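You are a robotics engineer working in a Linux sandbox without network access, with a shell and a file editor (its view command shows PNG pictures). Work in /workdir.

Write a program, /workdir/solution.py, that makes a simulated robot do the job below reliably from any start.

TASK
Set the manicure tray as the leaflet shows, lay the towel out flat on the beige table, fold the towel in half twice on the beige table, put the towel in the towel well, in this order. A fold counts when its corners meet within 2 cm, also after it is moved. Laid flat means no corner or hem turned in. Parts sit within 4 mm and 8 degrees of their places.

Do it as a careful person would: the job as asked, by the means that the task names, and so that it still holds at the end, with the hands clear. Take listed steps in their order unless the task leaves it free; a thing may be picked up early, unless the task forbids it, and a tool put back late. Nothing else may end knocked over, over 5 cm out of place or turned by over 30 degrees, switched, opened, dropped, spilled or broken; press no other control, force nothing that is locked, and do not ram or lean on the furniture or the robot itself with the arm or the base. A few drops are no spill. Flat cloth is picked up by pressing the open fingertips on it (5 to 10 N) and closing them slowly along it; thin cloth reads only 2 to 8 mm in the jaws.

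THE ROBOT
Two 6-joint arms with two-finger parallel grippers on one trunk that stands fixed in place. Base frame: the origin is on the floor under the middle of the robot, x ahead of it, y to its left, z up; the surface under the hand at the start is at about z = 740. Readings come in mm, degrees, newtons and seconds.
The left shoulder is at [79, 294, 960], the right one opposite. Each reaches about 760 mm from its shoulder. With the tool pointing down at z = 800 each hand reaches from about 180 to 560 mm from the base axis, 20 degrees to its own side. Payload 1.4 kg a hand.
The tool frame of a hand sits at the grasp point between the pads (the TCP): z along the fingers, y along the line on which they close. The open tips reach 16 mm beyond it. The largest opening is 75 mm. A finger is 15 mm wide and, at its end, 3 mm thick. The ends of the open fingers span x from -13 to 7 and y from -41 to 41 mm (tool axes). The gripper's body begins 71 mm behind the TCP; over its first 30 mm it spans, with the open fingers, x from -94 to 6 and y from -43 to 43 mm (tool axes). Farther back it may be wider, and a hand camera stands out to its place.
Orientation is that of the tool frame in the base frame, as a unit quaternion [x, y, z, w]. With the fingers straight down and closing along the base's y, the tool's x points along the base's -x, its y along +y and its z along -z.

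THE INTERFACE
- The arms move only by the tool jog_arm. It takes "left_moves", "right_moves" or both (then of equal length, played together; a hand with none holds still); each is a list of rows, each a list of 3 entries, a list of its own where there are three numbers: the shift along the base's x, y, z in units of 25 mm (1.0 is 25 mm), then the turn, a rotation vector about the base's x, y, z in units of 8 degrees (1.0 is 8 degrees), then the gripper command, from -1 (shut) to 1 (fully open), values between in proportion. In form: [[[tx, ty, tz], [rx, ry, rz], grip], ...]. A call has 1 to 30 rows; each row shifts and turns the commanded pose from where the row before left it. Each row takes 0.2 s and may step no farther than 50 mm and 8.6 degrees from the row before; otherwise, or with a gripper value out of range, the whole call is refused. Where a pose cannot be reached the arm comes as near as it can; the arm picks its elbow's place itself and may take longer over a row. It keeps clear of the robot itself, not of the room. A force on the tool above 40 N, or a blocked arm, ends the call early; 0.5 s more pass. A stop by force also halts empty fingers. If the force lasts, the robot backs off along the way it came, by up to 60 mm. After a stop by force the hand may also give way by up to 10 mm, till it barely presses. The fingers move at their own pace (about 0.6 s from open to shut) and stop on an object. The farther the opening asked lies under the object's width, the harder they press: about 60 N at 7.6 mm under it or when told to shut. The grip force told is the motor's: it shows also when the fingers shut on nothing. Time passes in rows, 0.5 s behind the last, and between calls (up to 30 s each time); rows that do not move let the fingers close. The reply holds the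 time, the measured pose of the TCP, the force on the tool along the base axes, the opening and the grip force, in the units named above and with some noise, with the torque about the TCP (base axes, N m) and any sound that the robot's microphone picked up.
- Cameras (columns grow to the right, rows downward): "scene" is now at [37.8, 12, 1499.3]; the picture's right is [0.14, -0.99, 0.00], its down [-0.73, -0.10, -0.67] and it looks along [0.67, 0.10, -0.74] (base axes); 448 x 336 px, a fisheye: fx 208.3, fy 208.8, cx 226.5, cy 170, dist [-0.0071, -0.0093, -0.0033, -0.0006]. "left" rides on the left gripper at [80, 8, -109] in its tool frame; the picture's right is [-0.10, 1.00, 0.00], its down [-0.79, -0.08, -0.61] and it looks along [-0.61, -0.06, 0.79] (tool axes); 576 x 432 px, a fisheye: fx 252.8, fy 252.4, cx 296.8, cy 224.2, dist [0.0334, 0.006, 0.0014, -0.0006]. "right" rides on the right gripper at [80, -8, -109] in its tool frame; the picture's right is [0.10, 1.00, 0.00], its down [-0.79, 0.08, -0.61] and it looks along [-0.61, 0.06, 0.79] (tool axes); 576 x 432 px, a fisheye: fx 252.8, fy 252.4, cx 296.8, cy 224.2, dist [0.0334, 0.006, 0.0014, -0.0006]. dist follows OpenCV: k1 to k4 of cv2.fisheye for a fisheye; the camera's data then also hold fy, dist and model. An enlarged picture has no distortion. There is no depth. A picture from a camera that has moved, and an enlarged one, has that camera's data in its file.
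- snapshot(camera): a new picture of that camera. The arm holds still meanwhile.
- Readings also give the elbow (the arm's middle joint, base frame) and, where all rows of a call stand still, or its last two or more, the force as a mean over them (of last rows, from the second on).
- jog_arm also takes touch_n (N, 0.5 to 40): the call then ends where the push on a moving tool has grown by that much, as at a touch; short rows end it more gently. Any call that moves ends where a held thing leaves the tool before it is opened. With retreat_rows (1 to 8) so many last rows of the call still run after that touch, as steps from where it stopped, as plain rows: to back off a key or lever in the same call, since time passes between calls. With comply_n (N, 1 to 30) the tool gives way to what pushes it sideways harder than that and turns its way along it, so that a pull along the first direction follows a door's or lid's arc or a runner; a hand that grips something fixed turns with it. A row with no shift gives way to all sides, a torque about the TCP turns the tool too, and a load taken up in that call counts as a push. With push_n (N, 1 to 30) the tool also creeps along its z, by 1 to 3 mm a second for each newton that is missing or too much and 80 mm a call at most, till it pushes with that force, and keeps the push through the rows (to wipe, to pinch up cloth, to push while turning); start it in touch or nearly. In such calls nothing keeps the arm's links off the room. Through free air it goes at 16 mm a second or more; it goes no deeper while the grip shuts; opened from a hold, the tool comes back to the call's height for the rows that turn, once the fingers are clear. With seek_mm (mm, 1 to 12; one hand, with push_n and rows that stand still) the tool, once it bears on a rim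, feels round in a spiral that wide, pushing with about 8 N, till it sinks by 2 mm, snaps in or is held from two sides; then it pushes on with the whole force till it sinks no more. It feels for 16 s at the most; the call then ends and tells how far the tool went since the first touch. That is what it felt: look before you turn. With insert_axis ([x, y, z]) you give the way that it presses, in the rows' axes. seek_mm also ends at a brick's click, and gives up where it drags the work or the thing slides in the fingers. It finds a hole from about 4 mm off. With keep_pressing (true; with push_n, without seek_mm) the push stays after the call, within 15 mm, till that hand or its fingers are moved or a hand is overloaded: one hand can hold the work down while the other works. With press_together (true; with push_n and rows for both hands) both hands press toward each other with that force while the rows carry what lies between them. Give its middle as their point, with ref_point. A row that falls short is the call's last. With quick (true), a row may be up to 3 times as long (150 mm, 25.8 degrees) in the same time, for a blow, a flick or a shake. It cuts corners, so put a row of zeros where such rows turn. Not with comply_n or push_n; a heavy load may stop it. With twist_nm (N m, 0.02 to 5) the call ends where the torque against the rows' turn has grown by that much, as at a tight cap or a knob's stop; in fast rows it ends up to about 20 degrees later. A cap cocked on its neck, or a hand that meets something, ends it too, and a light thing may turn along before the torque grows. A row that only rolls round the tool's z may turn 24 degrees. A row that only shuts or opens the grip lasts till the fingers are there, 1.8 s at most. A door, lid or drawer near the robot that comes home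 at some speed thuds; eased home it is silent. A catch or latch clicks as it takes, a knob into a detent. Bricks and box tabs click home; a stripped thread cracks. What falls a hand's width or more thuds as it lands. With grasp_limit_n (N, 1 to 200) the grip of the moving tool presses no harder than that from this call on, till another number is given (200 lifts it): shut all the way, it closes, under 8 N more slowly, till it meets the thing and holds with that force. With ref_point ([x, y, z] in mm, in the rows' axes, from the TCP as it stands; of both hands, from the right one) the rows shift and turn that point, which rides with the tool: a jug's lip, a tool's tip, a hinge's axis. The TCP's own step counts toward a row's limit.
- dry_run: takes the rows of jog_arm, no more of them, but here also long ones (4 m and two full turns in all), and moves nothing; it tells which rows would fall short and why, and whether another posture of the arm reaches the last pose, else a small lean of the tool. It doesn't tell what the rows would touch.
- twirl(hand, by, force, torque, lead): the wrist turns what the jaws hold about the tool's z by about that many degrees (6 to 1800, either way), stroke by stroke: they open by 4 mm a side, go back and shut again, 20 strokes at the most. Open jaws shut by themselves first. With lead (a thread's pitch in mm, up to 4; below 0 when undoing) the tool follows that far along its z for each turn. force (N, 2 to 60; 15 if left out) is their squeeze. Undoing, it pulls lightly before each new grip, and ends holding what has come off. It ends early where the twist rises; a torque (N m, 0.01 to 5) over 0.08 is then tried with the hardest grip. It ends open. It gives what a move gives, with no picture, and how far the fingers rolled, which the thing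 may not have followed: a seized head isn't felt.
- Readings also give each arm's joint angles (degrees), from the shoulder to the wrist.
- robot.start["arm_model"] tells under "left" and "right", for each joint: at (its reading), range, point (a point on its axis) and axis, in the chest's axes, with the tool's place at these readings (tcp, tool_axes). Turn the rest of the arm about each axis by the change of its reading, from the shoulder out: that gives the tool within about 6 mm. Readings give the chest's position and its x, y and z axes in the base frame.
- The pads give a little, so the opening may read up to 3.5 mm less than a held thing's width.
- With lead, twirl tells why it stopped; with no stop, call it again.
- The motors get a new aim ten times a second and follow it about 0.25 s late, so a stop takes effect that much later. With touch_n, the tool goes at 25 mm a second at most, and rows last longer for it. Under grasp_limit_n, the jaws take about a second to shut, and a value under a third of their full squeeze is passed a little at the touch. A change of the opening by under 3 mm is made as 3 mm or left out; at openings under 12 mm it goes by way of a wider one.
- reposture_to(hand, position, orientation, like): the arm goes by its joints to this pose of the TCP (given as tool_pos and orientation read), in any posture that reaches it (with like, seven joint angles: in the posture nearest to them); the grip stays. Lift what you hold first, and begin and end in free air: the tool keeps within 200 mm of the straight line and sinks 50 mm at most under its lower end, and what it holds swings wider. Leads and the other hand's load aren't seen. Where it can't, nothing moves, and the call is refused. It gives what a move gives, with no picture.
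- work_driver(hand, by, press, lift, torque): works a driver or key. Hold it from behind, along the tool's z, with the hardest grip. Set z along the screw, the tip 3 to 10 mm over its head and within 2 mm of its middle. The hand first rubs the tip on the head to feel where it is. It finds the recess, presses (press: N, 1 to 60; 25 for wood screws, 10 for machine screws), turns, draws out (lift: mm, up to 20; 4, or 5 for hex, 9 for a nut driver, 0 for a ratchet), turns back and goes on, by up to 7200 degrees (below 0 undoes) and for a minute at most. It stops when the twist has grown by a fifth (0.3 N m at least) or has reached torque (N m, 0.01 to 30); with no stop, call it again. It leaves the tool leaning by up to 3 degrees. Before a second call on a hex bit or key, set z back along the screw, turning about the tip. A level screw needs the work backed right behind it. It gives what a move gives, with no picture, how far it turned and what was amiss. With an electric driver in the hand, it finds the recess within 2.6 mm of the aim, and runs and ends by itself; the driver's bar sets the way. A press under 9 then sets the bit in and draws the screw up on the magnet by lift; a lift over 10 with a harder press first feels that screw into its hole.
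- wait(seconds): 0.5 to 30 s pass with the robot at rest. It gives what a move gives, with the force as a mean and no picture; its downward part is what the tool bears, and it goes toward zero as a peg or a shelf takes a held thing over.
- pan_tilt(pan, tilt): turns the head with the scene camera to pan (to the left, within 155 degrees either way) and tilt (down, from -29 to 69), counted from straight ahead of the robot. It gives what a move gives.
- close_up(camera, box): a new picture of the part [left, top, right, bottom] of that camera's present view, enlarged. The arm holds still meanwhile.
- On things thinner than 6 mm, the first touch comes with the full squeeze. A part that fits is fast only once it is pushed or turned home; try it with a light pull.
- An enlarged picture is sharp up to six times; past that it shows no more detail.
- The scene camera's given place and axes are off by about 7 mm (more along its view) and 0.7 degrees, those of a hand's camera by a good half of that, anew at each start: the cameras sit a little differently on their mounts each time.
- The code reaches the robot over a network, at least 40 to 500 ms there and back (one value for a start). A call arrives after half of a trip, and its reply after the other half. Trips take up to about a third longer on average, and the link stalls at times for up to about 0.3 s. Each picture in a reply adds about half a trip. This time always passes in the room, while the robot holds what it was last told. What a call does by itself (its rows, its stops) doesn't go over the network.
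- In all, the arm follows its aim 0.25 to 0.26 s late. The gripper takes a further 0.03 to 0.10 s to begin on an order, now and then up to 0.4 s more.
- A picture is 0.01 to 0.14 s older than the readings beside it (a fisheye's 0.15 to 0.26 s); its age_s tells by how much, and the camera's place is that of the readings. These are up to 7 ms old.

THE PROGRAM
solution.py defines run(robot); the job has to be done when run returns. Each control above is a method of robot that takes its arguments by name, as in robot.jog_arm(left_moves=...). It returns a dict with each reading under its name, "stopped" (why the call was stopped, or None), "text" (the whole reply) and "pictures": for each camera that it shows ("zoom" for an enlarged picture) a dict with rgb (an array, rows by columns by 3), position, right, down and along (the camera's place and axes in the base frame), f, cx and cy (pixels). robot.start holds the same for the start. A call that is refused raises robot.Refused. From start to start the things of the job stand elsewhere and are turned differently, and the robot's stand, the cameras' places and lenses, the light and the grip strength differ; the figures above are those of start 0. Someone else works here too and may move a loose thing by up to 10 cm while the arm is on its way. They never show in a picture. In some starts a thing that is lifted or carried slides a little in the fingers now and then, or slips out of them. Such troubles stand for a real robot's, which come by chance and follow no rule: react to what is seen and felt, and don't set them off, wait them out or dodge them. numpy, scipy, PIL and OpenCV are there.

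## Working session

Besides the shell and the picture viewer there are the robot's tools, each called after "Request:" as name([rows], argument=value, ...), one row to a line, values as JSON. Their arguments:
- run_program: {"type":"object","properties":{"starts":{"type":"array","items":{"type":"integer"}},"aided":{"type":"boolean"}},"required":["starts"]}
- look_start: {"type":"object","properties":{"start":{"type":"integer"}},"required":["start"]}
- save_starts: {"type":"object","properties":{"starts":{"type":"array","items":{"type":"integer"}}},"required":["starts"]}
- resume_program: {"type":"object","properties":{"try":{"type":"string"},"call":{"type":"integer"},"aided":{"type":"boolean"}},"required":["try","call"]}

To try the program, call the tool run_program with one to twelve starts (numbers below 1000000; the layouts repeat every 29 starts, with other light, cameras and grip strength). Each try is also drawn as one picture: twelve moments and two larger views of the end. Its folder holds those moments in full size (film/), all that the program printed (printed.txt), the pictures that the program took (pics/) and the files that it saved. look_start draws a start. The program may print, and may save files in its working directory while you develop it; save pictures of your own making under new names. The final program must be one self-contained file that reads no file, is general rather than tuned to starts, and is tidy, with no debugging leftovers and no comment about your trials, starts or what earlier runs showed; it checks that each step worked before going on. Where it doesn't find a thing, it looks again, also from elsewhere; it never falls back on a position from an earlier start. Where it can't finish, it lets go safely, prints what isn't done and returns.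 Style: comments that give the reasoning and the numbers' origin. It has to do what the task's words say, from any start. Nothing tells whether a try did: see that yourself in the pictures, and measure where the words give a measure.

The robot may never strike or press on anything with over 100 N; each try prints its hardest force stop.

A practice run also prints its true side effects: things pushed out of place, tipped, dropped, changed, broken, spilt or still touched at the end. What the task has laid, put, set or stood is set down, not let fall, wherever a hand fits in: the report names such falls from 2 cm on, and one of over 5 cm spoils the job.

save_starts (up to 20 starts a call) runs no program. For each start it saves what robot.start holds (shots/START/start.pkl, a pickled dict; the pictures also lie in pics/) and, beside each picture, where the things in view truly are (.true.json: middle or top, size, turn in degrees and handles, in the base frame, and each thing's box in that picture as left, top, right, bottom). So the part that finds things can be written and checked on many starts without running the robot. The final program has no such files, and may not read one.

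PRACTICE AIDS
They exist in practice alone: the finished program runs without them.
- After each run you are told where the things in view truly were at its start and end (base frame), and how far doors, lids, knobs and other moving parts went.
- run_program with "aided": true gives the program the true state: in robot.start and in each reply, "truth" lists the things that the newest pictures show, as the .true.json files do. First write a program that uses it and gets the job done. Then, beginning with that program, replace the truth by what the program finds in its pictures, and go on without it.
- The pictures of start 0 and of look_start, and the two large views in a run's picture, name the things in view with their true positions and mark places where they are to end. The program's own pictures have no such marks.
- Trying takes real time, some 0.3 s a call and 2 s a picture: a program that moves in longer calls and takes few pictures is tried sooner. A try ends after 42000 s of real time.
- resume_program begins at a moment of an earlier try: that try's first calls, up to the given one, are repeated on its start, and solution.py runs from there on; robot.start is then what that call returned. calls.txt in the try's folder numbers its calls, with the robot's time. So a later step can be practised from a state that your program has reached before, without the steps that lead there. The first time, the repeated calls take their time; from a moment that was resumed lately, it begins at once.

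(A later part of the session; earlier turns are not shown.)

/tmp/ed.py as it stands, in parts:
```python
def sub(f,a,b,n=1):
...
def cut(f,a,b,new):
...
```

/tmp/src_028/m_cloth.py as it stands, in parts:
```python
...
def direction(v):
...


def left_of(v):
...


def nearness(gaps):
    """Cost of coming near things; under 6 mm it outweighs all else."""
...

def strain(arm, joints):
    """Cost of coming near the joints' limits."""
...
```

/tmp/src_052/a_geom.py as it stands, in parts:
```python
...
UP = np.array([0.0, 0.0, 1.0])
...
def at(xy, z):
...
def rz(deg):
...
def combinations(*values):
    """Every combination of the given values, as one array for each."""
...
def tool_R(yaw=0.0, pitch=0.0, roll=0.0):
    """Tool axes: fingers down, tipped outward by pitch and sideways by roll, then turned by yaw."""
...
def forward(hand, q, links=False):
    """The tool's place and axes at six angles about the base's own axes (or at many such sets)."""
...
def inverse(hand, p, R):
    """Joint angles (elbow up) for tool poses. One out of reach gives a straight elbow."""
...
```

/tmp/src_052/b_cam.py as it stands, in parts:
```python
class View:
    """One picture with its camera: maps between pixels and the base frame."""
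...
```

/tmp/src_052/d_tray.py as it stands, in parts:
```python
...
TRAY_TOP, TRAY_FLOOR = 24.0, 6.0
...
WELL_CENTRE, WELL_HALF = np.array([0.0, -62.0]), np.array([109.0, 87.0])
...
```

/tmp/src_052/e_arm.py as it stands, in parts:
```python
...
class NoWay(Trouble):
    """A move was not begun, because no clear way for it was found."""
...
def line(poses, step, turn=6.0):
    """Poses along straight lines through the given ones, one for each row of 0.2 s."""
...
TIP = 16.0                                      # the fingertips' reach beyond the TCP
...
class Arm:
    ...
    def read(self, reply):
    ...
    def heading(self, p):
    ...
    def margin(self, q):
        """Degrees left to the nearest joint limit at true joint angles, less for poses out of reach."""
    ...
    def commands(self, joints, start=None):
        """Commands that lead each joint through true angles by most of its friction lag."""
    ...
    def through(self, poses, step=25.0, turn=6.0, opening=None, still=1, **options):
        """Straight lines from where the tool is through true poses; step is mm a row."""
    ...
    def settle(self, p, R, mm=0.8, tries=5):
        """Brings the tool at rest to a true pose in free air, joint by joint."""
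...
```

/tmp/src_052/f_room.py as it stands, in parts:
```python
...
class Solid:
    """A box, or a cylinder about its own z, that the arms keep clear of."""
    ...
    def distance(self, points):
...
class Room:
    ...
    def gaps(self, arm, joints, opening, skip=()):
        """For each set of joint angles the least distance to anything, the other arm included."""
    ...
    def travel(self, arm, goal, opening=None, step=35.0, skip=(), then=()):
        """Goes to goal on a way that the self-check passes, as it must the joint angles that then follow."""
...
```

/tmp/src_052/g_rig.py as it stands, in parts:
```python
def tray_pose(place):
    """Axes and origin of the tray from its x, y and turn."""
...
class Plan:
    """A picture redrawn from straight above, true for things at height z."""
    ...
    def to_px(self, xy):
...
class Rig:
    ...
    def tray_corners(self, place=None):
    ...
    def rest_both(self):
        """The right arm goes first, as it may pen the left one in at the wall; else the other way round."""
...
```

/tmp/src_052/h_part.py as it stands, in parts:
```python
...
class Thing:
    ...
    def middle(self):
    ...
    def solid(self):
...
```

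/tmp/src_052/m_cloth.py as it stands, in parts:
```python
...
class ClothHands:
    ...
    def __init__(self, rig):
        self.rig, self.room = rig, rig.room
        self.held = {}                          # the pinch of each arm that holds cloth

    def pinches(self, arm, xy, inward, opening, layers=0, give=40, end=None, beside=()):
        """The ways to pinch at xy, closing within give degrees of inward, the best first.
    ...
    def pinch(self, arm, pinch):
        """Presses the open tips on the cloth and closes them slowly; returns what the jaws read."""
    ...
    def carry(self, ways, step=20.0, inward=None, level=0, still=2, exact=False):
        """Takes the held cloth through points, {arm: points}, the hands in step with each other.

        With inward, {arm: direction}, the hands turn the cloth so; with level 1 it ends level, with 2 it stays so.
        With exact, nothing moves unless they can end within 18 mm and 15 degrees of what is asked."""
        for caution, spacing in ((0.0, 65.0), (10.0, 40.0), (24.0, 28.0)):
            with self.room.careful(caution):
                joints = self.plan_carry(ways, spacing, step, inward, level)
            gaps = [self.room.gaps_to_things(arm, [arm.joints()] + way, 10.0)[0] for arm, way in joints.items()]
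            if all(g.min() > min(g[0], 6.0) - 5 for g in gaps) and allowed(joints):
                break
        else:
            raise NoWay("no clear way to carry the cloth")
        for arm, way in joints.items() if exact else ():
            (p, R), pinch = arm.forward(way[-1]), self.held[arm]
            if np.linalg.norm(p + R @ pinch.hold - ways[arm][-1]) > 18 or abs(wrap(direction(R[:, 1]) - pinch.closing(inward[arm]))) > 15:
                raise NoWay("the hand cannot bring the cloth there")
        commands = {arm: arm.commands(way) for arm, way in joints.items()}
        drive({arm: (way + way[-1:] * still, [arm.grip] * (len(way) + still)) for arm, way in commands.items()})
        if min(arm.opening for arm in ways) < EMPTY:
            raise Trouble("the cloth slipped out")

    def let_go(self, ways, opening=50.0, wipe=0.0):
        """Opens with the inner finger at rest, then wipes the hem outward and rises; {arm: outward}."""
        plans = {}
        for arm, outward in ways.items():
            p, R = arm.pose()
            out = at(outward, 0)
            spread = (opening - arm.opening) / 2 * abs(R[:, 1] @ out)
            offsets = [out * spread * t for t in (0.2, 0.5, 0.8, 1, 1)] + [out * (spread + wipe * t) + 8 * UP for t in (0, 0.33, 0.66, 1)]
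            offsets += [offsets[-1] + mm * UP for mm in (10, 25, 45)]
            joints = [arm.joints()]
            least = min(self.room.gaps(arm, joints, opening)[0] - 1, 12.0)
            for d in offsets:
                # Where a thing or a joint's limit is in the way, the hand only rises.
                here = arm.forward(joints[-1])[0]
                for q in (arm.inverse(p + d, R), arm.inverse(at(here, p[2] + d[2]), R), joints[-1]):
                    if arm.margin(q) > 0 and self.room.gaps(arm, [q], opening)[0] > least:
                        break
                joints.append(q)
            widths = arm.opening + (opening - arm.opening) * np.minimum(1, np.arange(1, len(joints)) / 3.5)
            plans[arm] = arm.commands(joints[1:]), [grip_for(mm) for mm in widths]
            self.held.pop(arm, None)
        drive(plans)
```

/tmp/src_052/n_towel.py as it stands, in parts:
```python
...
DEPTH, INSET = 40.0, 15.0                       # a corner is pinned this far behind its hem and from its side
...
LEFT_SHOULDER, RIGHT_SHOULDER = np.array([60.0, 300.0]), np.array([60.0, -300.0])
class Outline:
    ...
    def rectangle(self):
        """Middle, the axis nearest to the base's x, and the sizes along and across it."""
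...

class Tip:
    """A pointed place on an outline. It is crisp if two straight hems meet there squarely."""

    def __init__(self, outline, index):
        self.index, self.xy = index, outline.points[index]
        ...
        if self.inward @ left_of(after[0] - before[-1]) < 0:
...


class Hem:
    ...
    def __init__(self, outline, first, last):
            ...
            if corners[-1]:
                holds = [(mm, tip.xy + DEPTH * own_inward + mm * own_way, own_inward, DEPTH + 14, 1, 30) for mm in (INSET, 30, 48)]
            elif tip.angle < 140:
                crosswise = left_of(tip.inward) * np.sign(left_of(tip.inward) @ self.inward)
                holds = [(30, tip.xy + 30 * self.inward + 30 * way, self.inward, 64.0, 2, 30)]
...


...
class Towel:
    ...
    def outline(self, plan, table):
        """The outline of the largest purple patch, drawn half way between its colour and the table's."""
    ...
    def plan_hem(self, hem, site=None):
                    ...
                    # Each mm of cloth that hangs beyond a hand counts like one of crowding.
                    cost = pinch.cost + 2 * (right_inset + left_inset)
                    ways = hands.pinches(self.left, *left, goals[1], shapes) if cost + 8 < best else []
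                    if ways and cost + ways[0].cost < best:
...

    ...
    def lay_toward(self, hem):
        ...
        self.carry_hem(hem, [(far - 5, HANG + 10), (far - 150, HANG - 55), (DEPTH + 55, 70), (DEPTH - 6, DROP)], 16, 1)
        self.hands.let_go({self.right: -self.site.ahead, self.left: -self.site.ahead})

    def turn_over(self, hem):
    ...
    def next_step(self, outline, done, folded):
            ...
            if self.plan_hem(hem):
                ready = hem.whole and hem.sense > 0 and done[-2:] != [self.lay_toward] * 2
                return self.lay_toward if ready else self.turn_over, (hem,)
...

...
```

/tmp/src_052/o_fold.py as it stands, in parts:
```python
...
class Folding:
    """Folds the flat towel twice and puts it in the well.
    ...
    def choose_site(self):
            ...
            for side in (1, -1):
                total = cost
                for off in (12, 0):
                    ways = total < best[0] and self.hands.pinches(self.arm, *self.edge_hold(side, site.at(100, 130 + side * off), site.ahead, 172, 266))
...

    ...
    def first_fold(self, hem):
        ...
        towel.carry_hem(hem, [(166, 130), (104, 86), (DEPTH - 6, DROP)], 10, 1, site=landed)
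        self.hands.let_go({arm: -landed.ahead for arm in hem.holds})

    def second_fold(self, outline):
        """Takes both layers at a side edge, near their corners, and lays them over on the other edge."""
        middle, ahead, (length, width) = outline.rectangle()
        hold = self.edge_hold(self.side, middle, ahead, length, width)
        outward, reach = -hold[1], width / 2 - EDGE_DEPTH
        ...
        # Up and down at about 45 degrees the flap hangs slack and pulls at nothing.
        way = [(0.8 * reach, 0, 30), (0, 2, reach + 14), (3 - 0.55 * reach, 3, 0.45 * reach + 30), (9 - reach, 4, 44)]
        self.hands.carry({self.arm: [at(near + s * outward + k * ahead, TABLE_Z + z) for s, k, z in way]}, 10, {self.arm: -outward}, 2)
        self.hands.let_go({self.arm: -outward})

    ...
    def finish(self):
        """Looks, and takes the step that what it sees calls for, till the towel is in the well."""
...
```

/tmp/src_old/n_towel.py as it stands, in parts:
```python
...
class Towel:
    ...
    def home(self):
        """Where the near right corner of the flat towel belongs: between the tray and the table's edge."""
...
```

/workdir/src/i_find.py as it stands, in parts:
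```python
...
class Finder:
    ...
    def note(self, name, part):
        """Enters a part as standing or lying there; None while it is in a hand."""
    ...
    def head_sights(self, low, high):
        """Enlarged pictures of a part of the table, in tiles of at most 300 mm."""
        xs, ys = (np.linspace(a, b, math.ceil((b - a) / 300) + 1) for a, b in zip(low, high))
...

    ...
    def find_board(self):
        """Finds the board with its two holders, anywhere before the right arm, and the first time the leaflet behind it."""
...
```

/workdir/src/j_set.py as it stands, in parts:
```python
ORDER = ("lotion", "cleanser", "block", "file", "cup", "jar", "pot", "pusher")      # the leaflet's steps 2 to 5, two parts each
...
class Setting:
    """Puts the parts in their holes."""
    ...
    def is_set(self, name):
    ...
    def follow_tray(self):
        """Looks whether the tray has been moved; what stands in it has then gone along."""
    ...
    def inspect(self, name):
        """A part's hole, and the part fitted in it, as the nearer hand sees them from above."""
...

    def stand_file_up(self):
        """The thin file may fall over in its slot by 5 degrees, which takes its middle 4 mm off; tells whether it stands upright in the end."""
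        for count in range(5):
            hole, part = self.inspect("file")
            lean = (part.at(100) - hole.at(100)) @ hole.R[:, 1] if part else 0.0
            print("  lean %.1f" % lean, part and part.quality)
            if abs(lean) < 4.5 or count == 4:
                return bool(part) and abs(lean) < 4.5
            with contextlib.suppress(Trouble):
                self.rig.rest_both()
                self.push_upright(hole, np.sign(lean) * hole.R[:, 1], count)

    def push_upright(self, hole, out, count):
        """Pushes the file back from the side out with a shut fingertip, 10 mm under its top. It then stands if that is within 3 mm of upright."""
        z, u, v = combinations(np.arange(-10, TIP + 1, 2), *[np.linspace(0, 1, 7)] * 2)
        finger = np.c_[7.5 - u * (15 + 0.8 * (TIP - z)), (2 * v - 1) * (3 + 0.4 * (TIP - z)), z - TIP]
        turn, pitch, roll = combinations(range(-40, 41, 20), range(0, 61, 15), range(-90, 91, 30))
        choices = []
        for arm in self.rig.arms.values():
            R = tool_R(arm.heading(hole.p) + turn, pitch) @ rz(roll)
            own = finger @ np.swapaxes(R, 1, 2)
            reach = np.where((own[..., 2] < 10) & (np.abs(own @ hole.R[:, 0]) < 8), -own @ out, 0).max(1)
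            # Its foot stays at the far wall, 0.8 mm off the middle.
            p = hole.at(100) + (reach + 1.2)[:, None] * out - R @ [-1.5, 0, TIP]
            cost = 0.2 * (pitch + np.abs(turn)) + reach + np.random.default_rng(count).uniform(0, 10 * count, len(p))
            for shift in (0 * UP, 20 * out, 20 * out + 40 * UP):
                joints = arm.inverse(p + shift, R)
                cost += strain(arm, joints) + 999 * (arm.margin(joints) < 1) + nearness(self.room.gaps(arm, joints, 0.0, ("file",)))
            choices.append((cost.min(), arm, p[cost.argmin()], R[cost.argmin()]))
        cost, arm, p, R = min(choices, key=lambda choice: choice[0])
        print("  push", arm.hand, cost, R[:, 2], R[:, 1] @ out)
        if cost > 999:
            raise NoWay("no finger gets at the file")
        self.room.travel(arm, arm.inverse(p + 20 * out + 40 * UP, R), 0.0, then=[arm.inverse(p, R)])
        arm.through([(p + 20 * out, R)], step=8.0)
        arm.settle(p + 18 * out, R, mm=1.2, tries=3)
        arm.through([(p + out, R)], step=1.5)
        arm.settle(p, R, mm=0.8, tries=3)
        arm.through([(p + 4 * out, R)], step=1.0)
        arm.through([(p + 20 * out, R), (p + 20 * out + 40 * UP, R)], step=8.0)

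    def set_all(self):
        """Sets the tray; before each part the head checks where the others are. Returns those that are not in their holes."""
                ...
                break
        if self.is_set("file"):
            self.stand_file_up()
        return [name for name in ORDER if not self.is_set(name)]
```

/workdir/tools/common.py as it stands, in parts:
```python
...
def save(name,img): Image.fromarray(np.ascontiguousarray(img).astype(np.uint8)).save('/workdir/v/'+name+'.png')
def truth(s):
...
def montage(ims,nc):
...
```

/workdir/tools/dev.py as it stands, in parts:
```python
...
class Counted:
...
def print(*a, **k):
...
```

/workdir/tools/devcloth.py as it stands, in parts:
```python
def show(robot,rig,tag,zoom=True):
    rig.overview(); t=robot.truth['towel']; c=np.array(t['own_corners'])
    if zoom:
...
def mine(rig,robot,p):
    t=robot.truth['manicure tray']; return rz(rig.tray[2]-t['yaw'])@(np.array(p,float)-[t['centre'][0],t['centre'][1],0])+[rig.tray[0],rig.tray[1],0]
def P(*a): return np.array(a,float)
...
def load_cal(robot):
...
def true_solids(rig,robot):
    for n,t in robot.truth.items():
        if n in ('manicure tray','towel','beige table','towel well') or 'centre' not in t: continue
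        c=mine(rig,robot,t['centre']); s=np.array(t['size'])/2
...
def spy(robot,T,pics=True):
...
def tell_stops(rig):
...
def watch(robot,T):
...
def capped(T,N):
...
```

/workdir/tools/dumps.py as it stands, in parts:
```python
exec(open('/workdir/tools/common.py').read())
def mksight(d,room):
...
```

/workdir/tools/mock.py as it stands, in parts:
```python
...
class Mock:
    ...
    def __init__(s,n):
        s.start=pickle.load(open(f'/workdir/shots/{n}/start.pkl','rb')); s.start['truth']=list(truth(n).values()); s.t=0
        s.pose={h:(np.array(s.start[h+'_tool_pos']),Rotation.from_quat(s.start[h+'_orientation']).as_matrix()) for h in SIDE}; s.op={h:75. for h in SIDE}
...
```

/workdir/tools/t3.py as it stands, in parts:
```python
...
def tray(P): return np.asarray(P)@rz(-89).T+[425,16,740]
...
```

View /workdir/v/m.png

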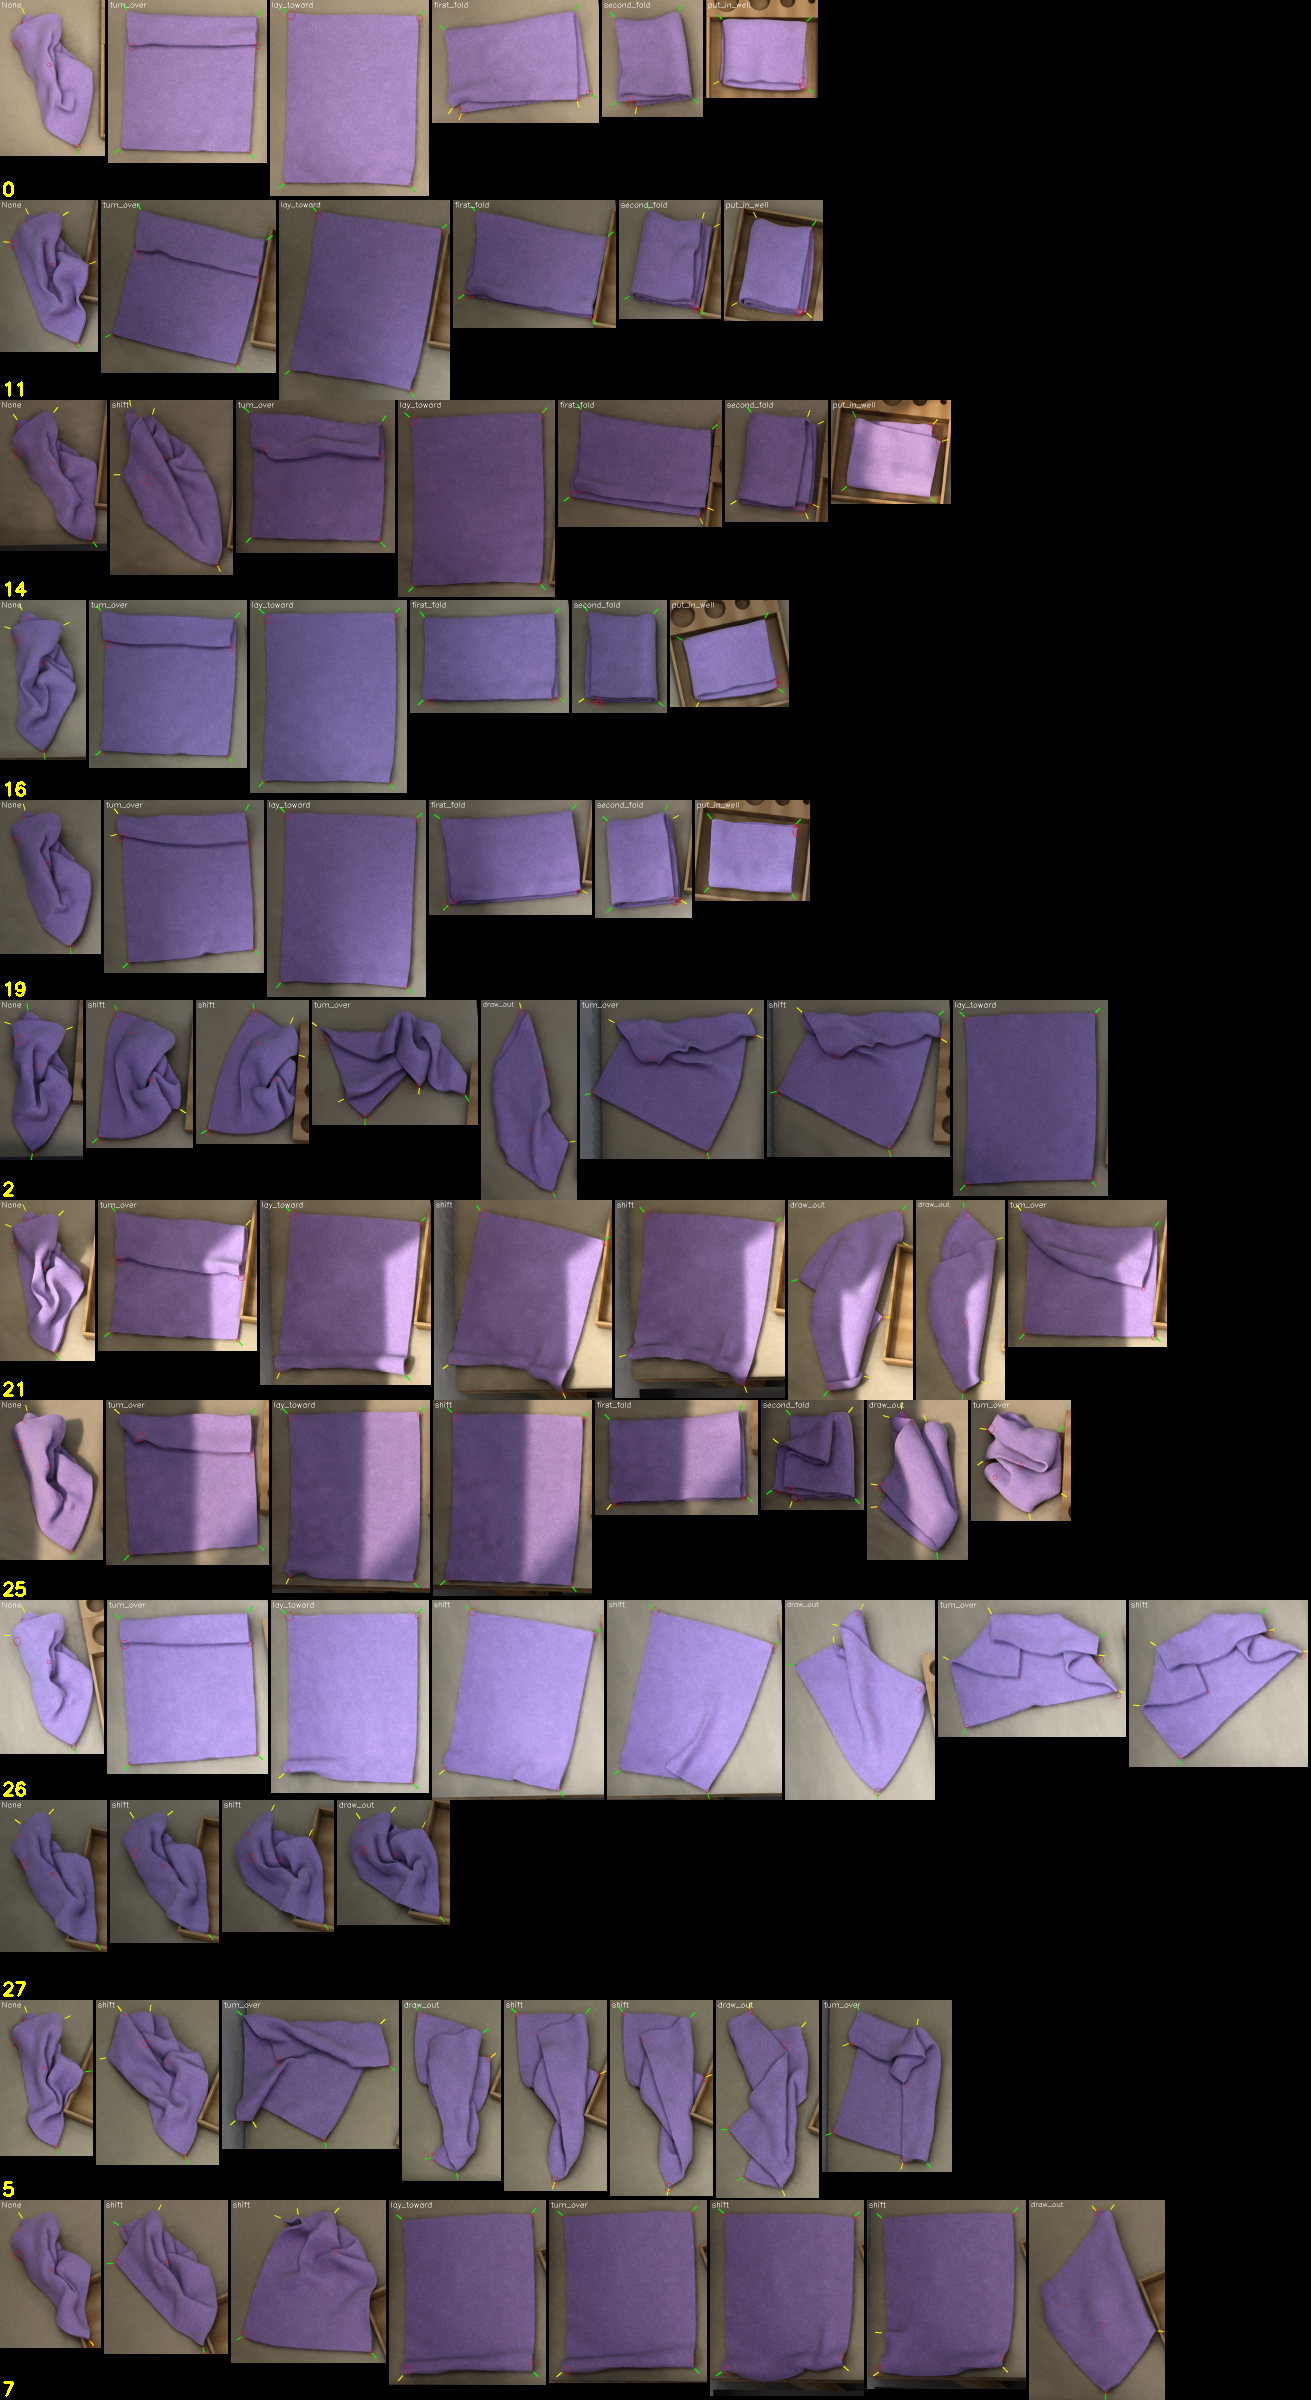

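```bash
cd /workdir && cat tools/common.py | head -40; cat > /tmp/lay.py <<'E'
exec(open('/workdir/tools/common.py').read())
ims=[]
for n in range(29):
    s=pickle.load(open(f'shots/{n}/start.pkl','rb')); v=View(s['pictures']['scene']); t=truth(n)
    P=Plan(v,(120,-260),(760,620),745,2.6); im=P.rgb.copy(); px=lambda p: tuple(P.to_px(np.array(p,float)).round().astype(int).tolist())
    tb=t['beige table']['top']; side=tb[1]+915; front=tb[0]-412
    cv2.line(im,px((120,side)),px((760,side)),(255,0,0),1)
    for k,c in enumerate(t['towel']['own_corners']): cv2.circle(im,px(c),2+k,(255,255,0),1)
    cv2.circle(im,px((60,-300)),int(650/2.6),(0,255,0),1)
    im=np.ascontiguousarray(im.transpose(1,0,2)[::-1,::-1]); tr=t['manicure tray']; R=rz(tr['yaw'])[:2,:2]; left=max((R@[a*115,b*155])[1] for a in(-1,1) for b in(-1,1))+tr['centre'][1]
    cv2.putText(im,'%d gap %d front %d'%(n,side-left,front),(3,14),0,.5,(255,255,255),1); ims.append(im)
save('m',montage(ims,5))
E
python /tmp/lay.py
```

```text
import sys,pickle,json,glob,os
for f in sorted(glob.glob('/workdir/src/[a-y]_*.py')): exec(compile(open(f).read(),f,'exec'))
np.set_printoptions(precision=2,suppress=True,linewidth=170)
from PIL import Image
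def loadpic(png):
    d=json.load(open(png[:-4]+'.json')); d['rgb']=np.array(Image.open(png).convert('RGB')); return d
def save(name,img): Image.fromarray(np.ascontiguousarray(img).astype(np.uint8)).save('/workdir/v/'+name+'.png')
def truth(s):
    th={}
    for c in ['scene','left','right']:
        for t in json.load(open(f'/workdir/shots/{s%29}/pics/000_{c}.true.json'))['things']: th[t['name']]=t
    return th
def montage(ims,nc):
    h=max(i.shape[0] for i in ims); w=max(i.shape[1] for i in ims)
    W=np.zeros((h*((len(ims)+nc-1)//nc),w*nc,3),np.uint8)
    for k,i in enumerate(ims): W[h*(k//nc):h*(k//nc)+i.shape[0],w*(k%nc):w*(k%nc)+i.shape[1]]=i if i.ndim==3 else i[...,None]
    return W
def asview(d):
    if 'position' in d: return View(d)
    v=object.__new__(View); v.__dict__.update(d); return v
def overlay(im,view,thing,col=(0,255,0)):
    for x,y in view.project(thing.edges(view.p)[0]): cv2.circle(im,(int(x*16),int(y*16)),10,col,-1,cv2.LINE_AA,4)
    return im
def crop(im,view,thing,size=380,border=14):
    b=box_around(view,thing.corners(),border,30); return cv2.resize(im[max(b[1],0):b[3],max(b[0],0):b[2]],(size,size),interpolation=cv2.INTER_CUBIC)
NAMES=dict(cleanser='cleanser bottle',lotion='hand lotion bottle',file='salon file',block='shine block',jar='cuticle cream jar',cup='soaking cup',pusher='cuticle pusher',pot='dappen pot')
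```

View /workdir/v/m.png

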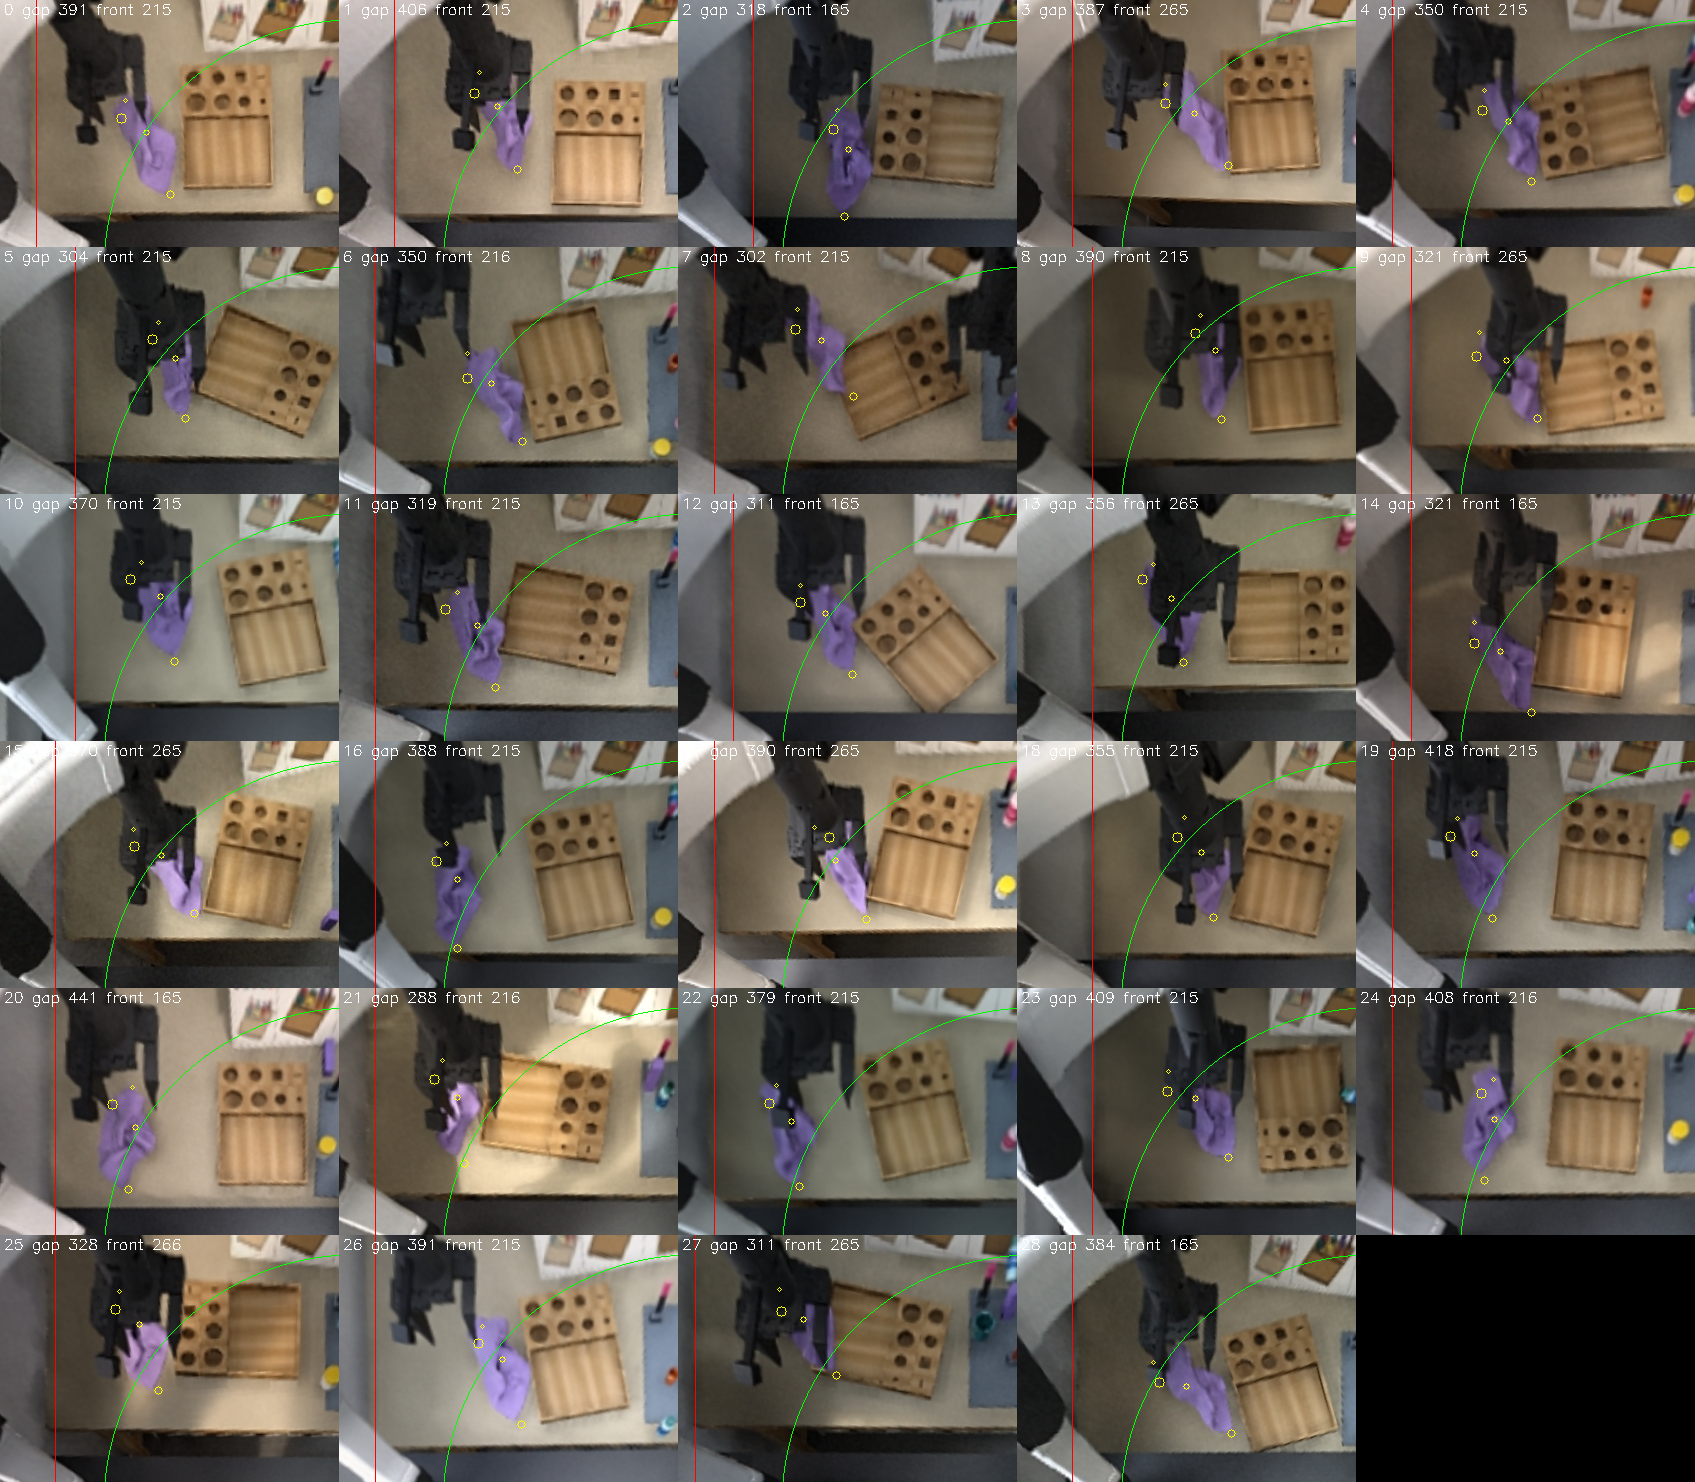

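```bash
cd /workdir && cat > /tmp/sl.py <<'E'
exec(open('/workdir/tools/common.py').read())
for n in range(29):
    t=truth(n); tb=t['beige table']['top']; side=tb[1]+915; front=tb[0]-412; tr=t['manicure tray']; R=rz(tr['yaw']); b=t['manicure board']
    B=Solid(at(b['centre'][:2],745),rz(b['yaw']),[70,150,10]); u=np.linspace(-1,1,30); rim=np.array([[a*115,s*155,0] for a in u for s in(-1,1)]+[[s*115,a*155,0] for a in u for s in (-1,1)])@R.T+at(tr['centre'][:2],745)
    free=next(d for d in range(0,300,2) if B.distance(rim-[0,d,0]).min()<1)
    c2=np.array(t['towel']['own_corners'][2],float); T=Solid(at(tr['centre'][:2],752),R,[115,155,30])
    print('%2d side %d front %d trayleft %d gap %d x %d..%d free %d  c2 %s to tray %.0f reach %.0f'%(n,side,front,rim[:,1].max(),side-rim[:,1].max(),rim[:,0].min(),rim[:,0].max(),free,c2,T.distance(c2),np.linalg.norm(c2[:2]-RIGHT_SHOULDER)), b['size'])
E
python /tmp/sl.py
```

```text
 0 side 525 front 215 trayleft 133 gap 391 x 268..581 free 84  c2 [254. 177. 750.] to tray 51 reach 515 [140.0, 300.0, 28.0]
 1 side 475 front 215 trayleft 68 gap 406 x 228..541 free 48  c2 [319. 156. 749.] to tray 89 reach 524 [140.0, 300.0, 28.0]
 2 side 425 front 165 trayleft 106 gap 318 x 266..523 free 50  c2 [197. 188. 755.] to tray 127 reach 507 [140.0, 300.0, 28.0]
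 3 side 475 front 265 trayleft 87 gap 387 x 321..654 free 62  c2 [331.  70. 764.] to tray 14 reach 459 [140.0, 300.0, 28.0]
 4 side 525 front 215 trayleft 174 gap 350 x 279..560 free 14  c2 [290. 164. 743.] to tray 27 reach 518 [140.0, 300.0, 28.0]
 5 side 425 front 215 trayleft 120 gap 304 x 259..588 free 30  c2 [314. 137. 744.] to tray 63 reach 505 [140.0, 300.0, 28.0]
 6 side 525 front 216 trayleft 174 gap 350 x 255..606 free 70  c2 [254. 142. 747.] to tray 31 reach 483 [140.0, 300.0, 28.0]
 7 side 525 front 215 trayleft 222 gap 302 x 257..590 free 32  c2 [372. 165. 763.] to tray -15 reach 560 [140.0, 300.0, 28.0]
 8 side 425 front 215 trayleft 34 gap 390 x 272..601 free 62  c2 [312.  89. 752.] to tray 78 reach 463 [140.0, 300.0, 28.0]
 9 side 475 front 265 trayleft 153 gap 321 x 283..550 free 76  c2 [315. 148. 749.] to tray 18 reach 515 [140.0, 300.0, 28.0]
10 side 425 front 215 trayleft 54 gap 370 x 246..595 free 52  c2 [325. 166. 751.] to tray 153 reach 536 [140.0, 300.0, 28.0]
11 side 525 front 215 trayleft 205 gap 319 x 284..569 free 42  c2 [259. 213. 747.] to tray 85 reach 550 [140.0, 300.0, 28.0]
12 side 475 front 165 trayleft 163 gap 311 x 165..550 free 22  c2 [291. 167. 749.] to tray 74 reach 521 [140.0, 300.0, 28.0]
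13 side 425 front 265 trayleft 68 gap 356 x 311..546 free 40  c2 [322. 187. 769.] to tray 118 reach 553 [140.0, 300.0, 28.0]
14 side 475 front 165 trayleft 153 gap 321 x 229..564 free 124  c2 [194. 164. 749.] to tray 64 reach 483 [140.0, 300.0, 28.0]
15 side 475 front 265 trayleft 104 gap 370 x 280..631 free 50  c2 [313. 115. 753.] to tray 18 reach 486 [140.0, 300.0, 28.0]
16 side 525 front 215 trayleft 136 gap 388 x 239..588 free 32  c2 [221. 313. 751.] to tray 235 reach 634 [140.0, 300.0, 28.0]
17 side 525 front 265 trayleft 134 gap 390 x 279..636 free 20  c2 [298. 131. 759.] to tray 36 reach 492 [140.0, 300.0, 28.0]
18 side 425 front 215 trayleft 69 gap 355 x 248..601 free 62  c2 [302. 109. 747.] to tray 39 reach 475 [140.0, 300.0, 28.0]
19 side 525 front 215 trayleft 106 gap 418 x 262..597 free 26  c2 [300. 265. 758.] to tray 159 reach 614 [140.0, 300.0, 28.0]
20 side 475 front 165 trayleft 34 gap 441 x 248..558 free 24  c2 [236. 285. 750.] to tray 251 reach 611 [140.0, 300.0, 28.0]
21 side 525 front 216 trayleft 236 gap 288 x 289..560 free 78  c2 [305. 295. 750.] to tray 65 reach 643 [140.0, 300.0, 28.0]
22 side 525 front 215 trayleft 145 gap 379 x 253..604 free 42  c2 [244. 303. 753.] to tray 219 reach 630 [140.0, 300.0, 28.0]
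23 side 425 front 215 trayleft 15 gap 409 x 284..609 free 50  c2 [320.  69. 748.] to tray 72 reach 451 [140.0, 300.0, 28.0]
24 side 525 front 216 trayleft 116 gap 408 x 254..587 free 42  c2 [260. 285. 753.] to tray 169 reach 618 [140.0, 300.0, 28.0]
25 side 475 front 266 trayleft 146 gap 328 x 390..625 free 68  c2 [357. 207. 747.] to tray 71 reach 588 [140.0, 300.0, 28.0]
26 side 525 front 215 trayleft 133 gap 391 x 261..606 free 38  c2 [268. 146. 753.] to tray 65 reach 492 [140.0, 300.0, 28.0]
27 side 575 front 265 trayleft 263 gap 311 x 327..620 free 46  c2 [395. 209. 754.] to tray -11 reach 609 [140.0, 300.0, 28.0]
28 side 475 front 165 trayleft 90 gap 384 x 186..545 free 16  c2 [246.  63. 752.] to tray 36 reach 408 [140.0, 300.0, 28.0]
```

```bash
cd /workdir && cat > /tmp/e1.py <<'E'
exec(open('/tmp/ed.py').read())
f='src/j_set.py'
cut(f,"    def stand_file_up(self)","    def set_all(self)",'''    def stand_file_up(self):
        """The thin file may fall over in its slot by 5 degrees, which takes its middle 4 mm off; a push to within
        3 mm of upright makes it stand again. Tells whether it stands upright in the end."""
        for count in range(5):
            hole, part = self.inspect("file")
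            lean = (part.at(100) - hole.at(100)) @ hole.R[:, 1] if part else 0.0
            print("  lean %.1f" % lean, part and part.quality)
            if abs(lean) < 4.5 or count == 4:
                return bool(part) and abs(lean) < 4.5
            out = np.sign(lean) * hole.R[:, 1]
            with contextlib.suppress(Trouble):
                # Its foot stays at the far wall, 0.8 mm off the middle.
                self.push(hole.at(100) + 1.2 * out, out, 0.0, ("file",), count)

    def make_room(self, home):
        """The towel is 260 mm wide and the hands need 60 mm on either side. If there is less between the tray and the
        wall, the tray is slid to the right: by 42 mm from its first place at the most, and not up to other things."""
        rig = self.rig
        others = [solid for name, solid in self.room.solids.items() if name not in ORDER + ("tray",)]
        for count in range(3):
            corners = rig.tray_corners()
            rim = np.linspace(corners, np.roll(corners, 1, 0), 30).reshape(-1, 3) - 18 * UP
            free = max((mm for mm in range(150) if all(solid.distance(rim - [0, mm / k, 0]).min() > 5 for solid in others for k in (1, 2))), default=0)
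            length = min(free, rig.tray[1] - home[1] + 42, corners[:, 1].max() + 400 - rig.side)
            print("  room", free, length, rig.tray)
            if length < 12:
                return
            # The finger pushes on the well's wall, as nearly in line with the tray's middle as may be.
            R, p = tray_pose(rig.tray)
            way, start = -R[1, :2], np.array([0.0, -5.0])
            wall = start + way * np.min((WELL_HALF + np.sign(way) * (WELL_CENTRE - start)) / (np.abs(way) + 1e-9))
            with contextlib.suppress(Trouble):
                self.push(p + R @ at(wall, TRAY_TOP - 10), np.array([0.0, 1.0, 0.0]), length, ("tray",), count)
            rig.rest_both()
            self.follow_tray()

    def push(self, point, out, length, skip, count):
        """Brings a shut fingertip to a point 10 mm under the top of a face that looks toward out, and length mm farther.

        count varies the hand's posture from one attempt to the next."""
        z, u, v = combinations(np.arange(-10, TIP + 1, 2), *[np.linspace(0, 1, 7)] * 2)
        finger = np.c_[7.5 - u * (15 + 0.8 * (TIP - z)), (2 * v - 1) * (3 + 0.4 * (TIP - z)), z - TIP]
        turn, pitch, roll = combinations(range(-40, 41, 20), range(0, 61, 15), range(-90, 91, 30))
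        self.rig.rest_both()
        choices = []
        for arm in self.rig.arms.values():
            R = tool_R(arm.heading(point) + turn, pitch) @ rz(roll)
            own = finger @ np.swapaxes(R, 1, 2)
            reach = np.where((own[..., 2] < 10) & (np.abs(own @ np.cross(out, UP)) < 8), -own @ out, 0).max(1)
            p = point + reach[:, None] * out - R @ [-1.5, 0, TIP]
            cost = 0.2 * (pitch + np.abs(turn)) + reach + np.random.default_rng(count).uniform(0, 10 * count, len(p))
            for shift, moved in ((0 * UP, skip), (20 * out, skip), (20 * out + 40 * UP, skip), (-length * out, ORDER + skip)):
                joints = arm.inverse(p + shift, R)
                cost += strain(arm, joints) + 999 * (arm.margin(joints) < 1) + nearness(self.room.gaps(arm, joints, 0.0, moved))
            choices.append((cost.min(), arm, p[cost.argmin()], R[cost.argmin()]))
        cost, arm, p, R = min(choices, key=lambda choice: choice[0])
        print("  push", arm.hand, cost, R[:, 2], R[:, 1] @ out)
        if cost > 999:
            raise NoWay("no finger gets there")
        end = p - length * out
        self.room.travel(arm, arm.inverse(p + 20 * out + 40 * UP, R), 0.0, then=[arm.inverse(end, R)])
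        arm.through([(p + 20 * out, R)], step=8.0)
        arm.settle(p + 18 * out, R, mm=1.2, tries=3)
        arm.through([(end + out, R)], step=2.0)
        arm.settle(end, R, mm=0.8, tries=3)
        arm.through([(end + 4 * out, R)], step=1.0)
        arm.through([(end + 20 * out, R), (end + 20 * out + 40 * UP, R)], step=8.0)

''')
sub(f,'''        if self.is_set("file"):
            self.stand_file_up()
''','')
f='src/n_towel.py'
sub(f,'''                holds = [(mm, tip.xy + DEPTH * own_inward + mm * own_way, own_inward, DEPTH + 14, 1, 30) for mm in (INSET, 30, 48)]
''','''                holds = [(mm, tip.xy + DEPTH * own_inward + mm * own_way, own_inward, DEPTH + 14, 1, 30) for mm in (INSET, 30, 48)]
                holds += [(mm, tip.xy + mm * tip.inward, own_inward, 44.0, 0, 90) for mm in (40, 60)]
''')
sub(f,'''                    cost = pinch.cost + 2 * (right_inset + left_inset)
''','''                    cost = pinch.cost + 2 * (right_inset + left_inset) + 60 * hem.whole * ((not right[3]) + (not left[3]))
''')
sub(f,'''                ready = hem.whole and hem.sense > 0 and done''','''                ready = hem.whole and hem.sense > 0 and all(hold[3] for hold in hem.holds.values()) and done''')
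sub(f,'''        self.hands.let_go({self.right: -self.site.ahead, self.left: -self.site.ahead})
''','''        self.hands.settle()
        self.hands.let_go({self.right: -self.site.ahead, self.left: -self.site.ahead})
''')
f='src/m_cloth.py'
sub(f,'''        commands = {arm: arm.commands(way) for arm, way in joints.items()}
''','''        commands = {arm: arm.commands(way) for arm, way in joints.items()}
        self.ends = {arm: arm.forward(way[-1]) for arm, way in joints.items()}
''')
sub(f,'''    def let_go(self''','''    def settle(self):
        """Makes up for what the hands have fallen short of the end of their last way."""
        for arm, pose in self.ends.items():
            arm.settle(*pose, mm=1.5, tries=2)

    def let_go(self''')
sub(f,'''holds cloth
''','''holds cloth
        self.ends = {}
''')
f='src/o_fold.py'
sub(f,'''        self.hands.let_go({arm: -landed''','''        self.hands.settle()
        self.hands.let_go({arm: -landed''')
sub(f,'''        self.hands.let_go({self.arm: -outward})''','''        self.hands.settle()
        self.hands.let_go({self.arm: -outward})''')
sub(f,"(0, 2, reach + 14), (3 - 0.55 * reach, 3, 0.45 * reach + 30), (9 - reach, 4, 44)]","(0, 0, reach + 14), (3 - 0.55 * reach, 0, 0.45 * reach + 30), (9 - reach, 0, 44)]")
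sub(f,"                total = cost\n","                total = cost + 0.5 * max(290 - site.origin[0], 0)\n")
sub(f,'''        middle, ahead, (length, width) = outline.rectangle()
        hold = self.edge_hold''','''        middle, ahead, (length, width) = outline.sides()
        hold = self.edge_hold''')
f='src/n_towel.py'
sub(f,'''

class Tip:''','''
    def sides(self):
        """Like rectangle, but with the left and right sides as they run in the near half: the tube at a crease stands
        15 mm high, and so seems to jut out."""
        middle, ahead, (length, _) = self.rectangle()
        u, v = ((self.points - middle) @ np.c_[ahead, left_of(ahead)]).T
        left, right = (np.median(v[(np.abs(u + length / 4 - 8) < length / 4 - 8) & (v * side > 40)]) for side in (1, -1))
        return middle + (left + right) / 2 * left_of(ahead), ahead, np.array([length, left - right])


class Tip:''')
E
python /tmp/e1.py
cat >> tools/devcloth.py <<'E'
def fake_set(rig,robot):
    S=Setting(rig); true_solids(rig,robot); S.finder.find_board()
    for k in [k for k in rig.room.solids if k.startswith('set ') or k=='manicure board']: del rig.room.solids[k]
    for n in ORDER: S.finder.note(n,S.hole(n))
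    return S
E
cat > exp26.py <<'E'
def run(robot):
    robot=Counted(robot); rig=load_cal(robot); tell_stops(rig); S=fake_set(rig,robot)
    try:
        S.make_room(rig.tray.copy()); T=Towel(rig); spy(robot,T,False); F=Folding(T); watch(robot,T)
        print('site',T.site.origin,'%.0f'%direction(T.site.ahead),'fold',F.side,F.site.origin,'%.0f'%direction(F.site.ahead),rig.front,rig.side); capped(T,9)
        F.finish(); print('DONE')
    except (Trouble,SystemError) as e: print('TROUBLE',e)
    except Exception:
        import traceback; print('EXC',traceback.format_exc()[-700:])
E
./b.sh exp26.py; sed -n 1,200p tools/mock.py | head -70
```

```text
# kinematic stand-in for smoke tests: python tools/mock.py START
import sys,os,pickle,runpy,numpy as np
exec(open('/workdir/tools/common.py').read())
class Mock:
    class Refused(Exception): pass
    def __init__(s,n):
        s.start=pickle.load(open(f'/workdir/shots/{n}/start.pkl','rb')); s.start['truth']=list(truth(n).values()); s.t=0
        s.pose={h:(np.array(s.start[h+'_tool_pos']),Rotation.from_quat(s.start[h+'_orientation']).as_matrix()) for h in SIDE}; s.op={h:75. for h in SIDE}
    def rep(s):
        r=dict(s.start); r['time_s']=s.t
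        for h in SIDE: r[h+'_tool_pos']=s.pose[h][0].tolist(); r[h+'_orientation']=Rotation.from_matrix(s.pose[h][1]).as_quat().tolist(); r[h+'_opening']=max(5.5,s.op[h])
        return r
    def jog_arm(s,**k):
        for h in SIDE:
            rows=k.get(h+'_moves') or []; assert len(rows)<=30
            for t,w,g in rows:
                assert np.linalg.norm(t)<=2 and np.linalg.norm(w)*8<=8.6 and -1<=g<=1
                p,R=s.pose[h]; s.pose[h]=(p+25*np.array(t),rot(np.radians(8*np.array(w)))@R); s.op[h]=(g+1)*37.5
        s.t+=.5+.2*max(len(k.get(h+'_moves') or []) for h in SIDE); return s.rep()
    def snapshot(s,camera): return dict(pictures={camera:s.start['pictures'][camera]})
    def close_up(s,camera,box):
        pic=s.start['pictures'][camera]; v=View(pic); m=[(box[0]+box[2])/2,(box[1]+box[3])/2]; z=v.rays(np.array(m)); x=unit(np.cross(v.R[:,1],z)); y=np.cross(z,x)
        f=224/math.tan((box[2]-box[0])/2/v.f[0]); u,w=np.meshgrid(np.arange(448)-223.5,np.arange(448)-223.5)
        rgb=cv2.remap(v.rgb,v.project(v.p+u[...,None]*x+w[...,None]*y+f*z).astype(np.float32),None,cv2.INTER_CUBIC)
        return dict(pictures={'zoom':dict(rgb=rgb,position=v.p,right=x,down=y,along=z,f=f,cx=223.5,cy=223.5)})
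    def __getattr__(s,n): return lambda **k: s.rep()
os.makedirs('/tmp/mock',exist_ok=True); os.chdir('/tmp/mock')
try: runpy.run_path('/workdir/solution.py')['run'](Mock(int(sys.argv[1])))
finally: print(open('log.txt').read()[-int(os.environ.get('N',2500)):])
```

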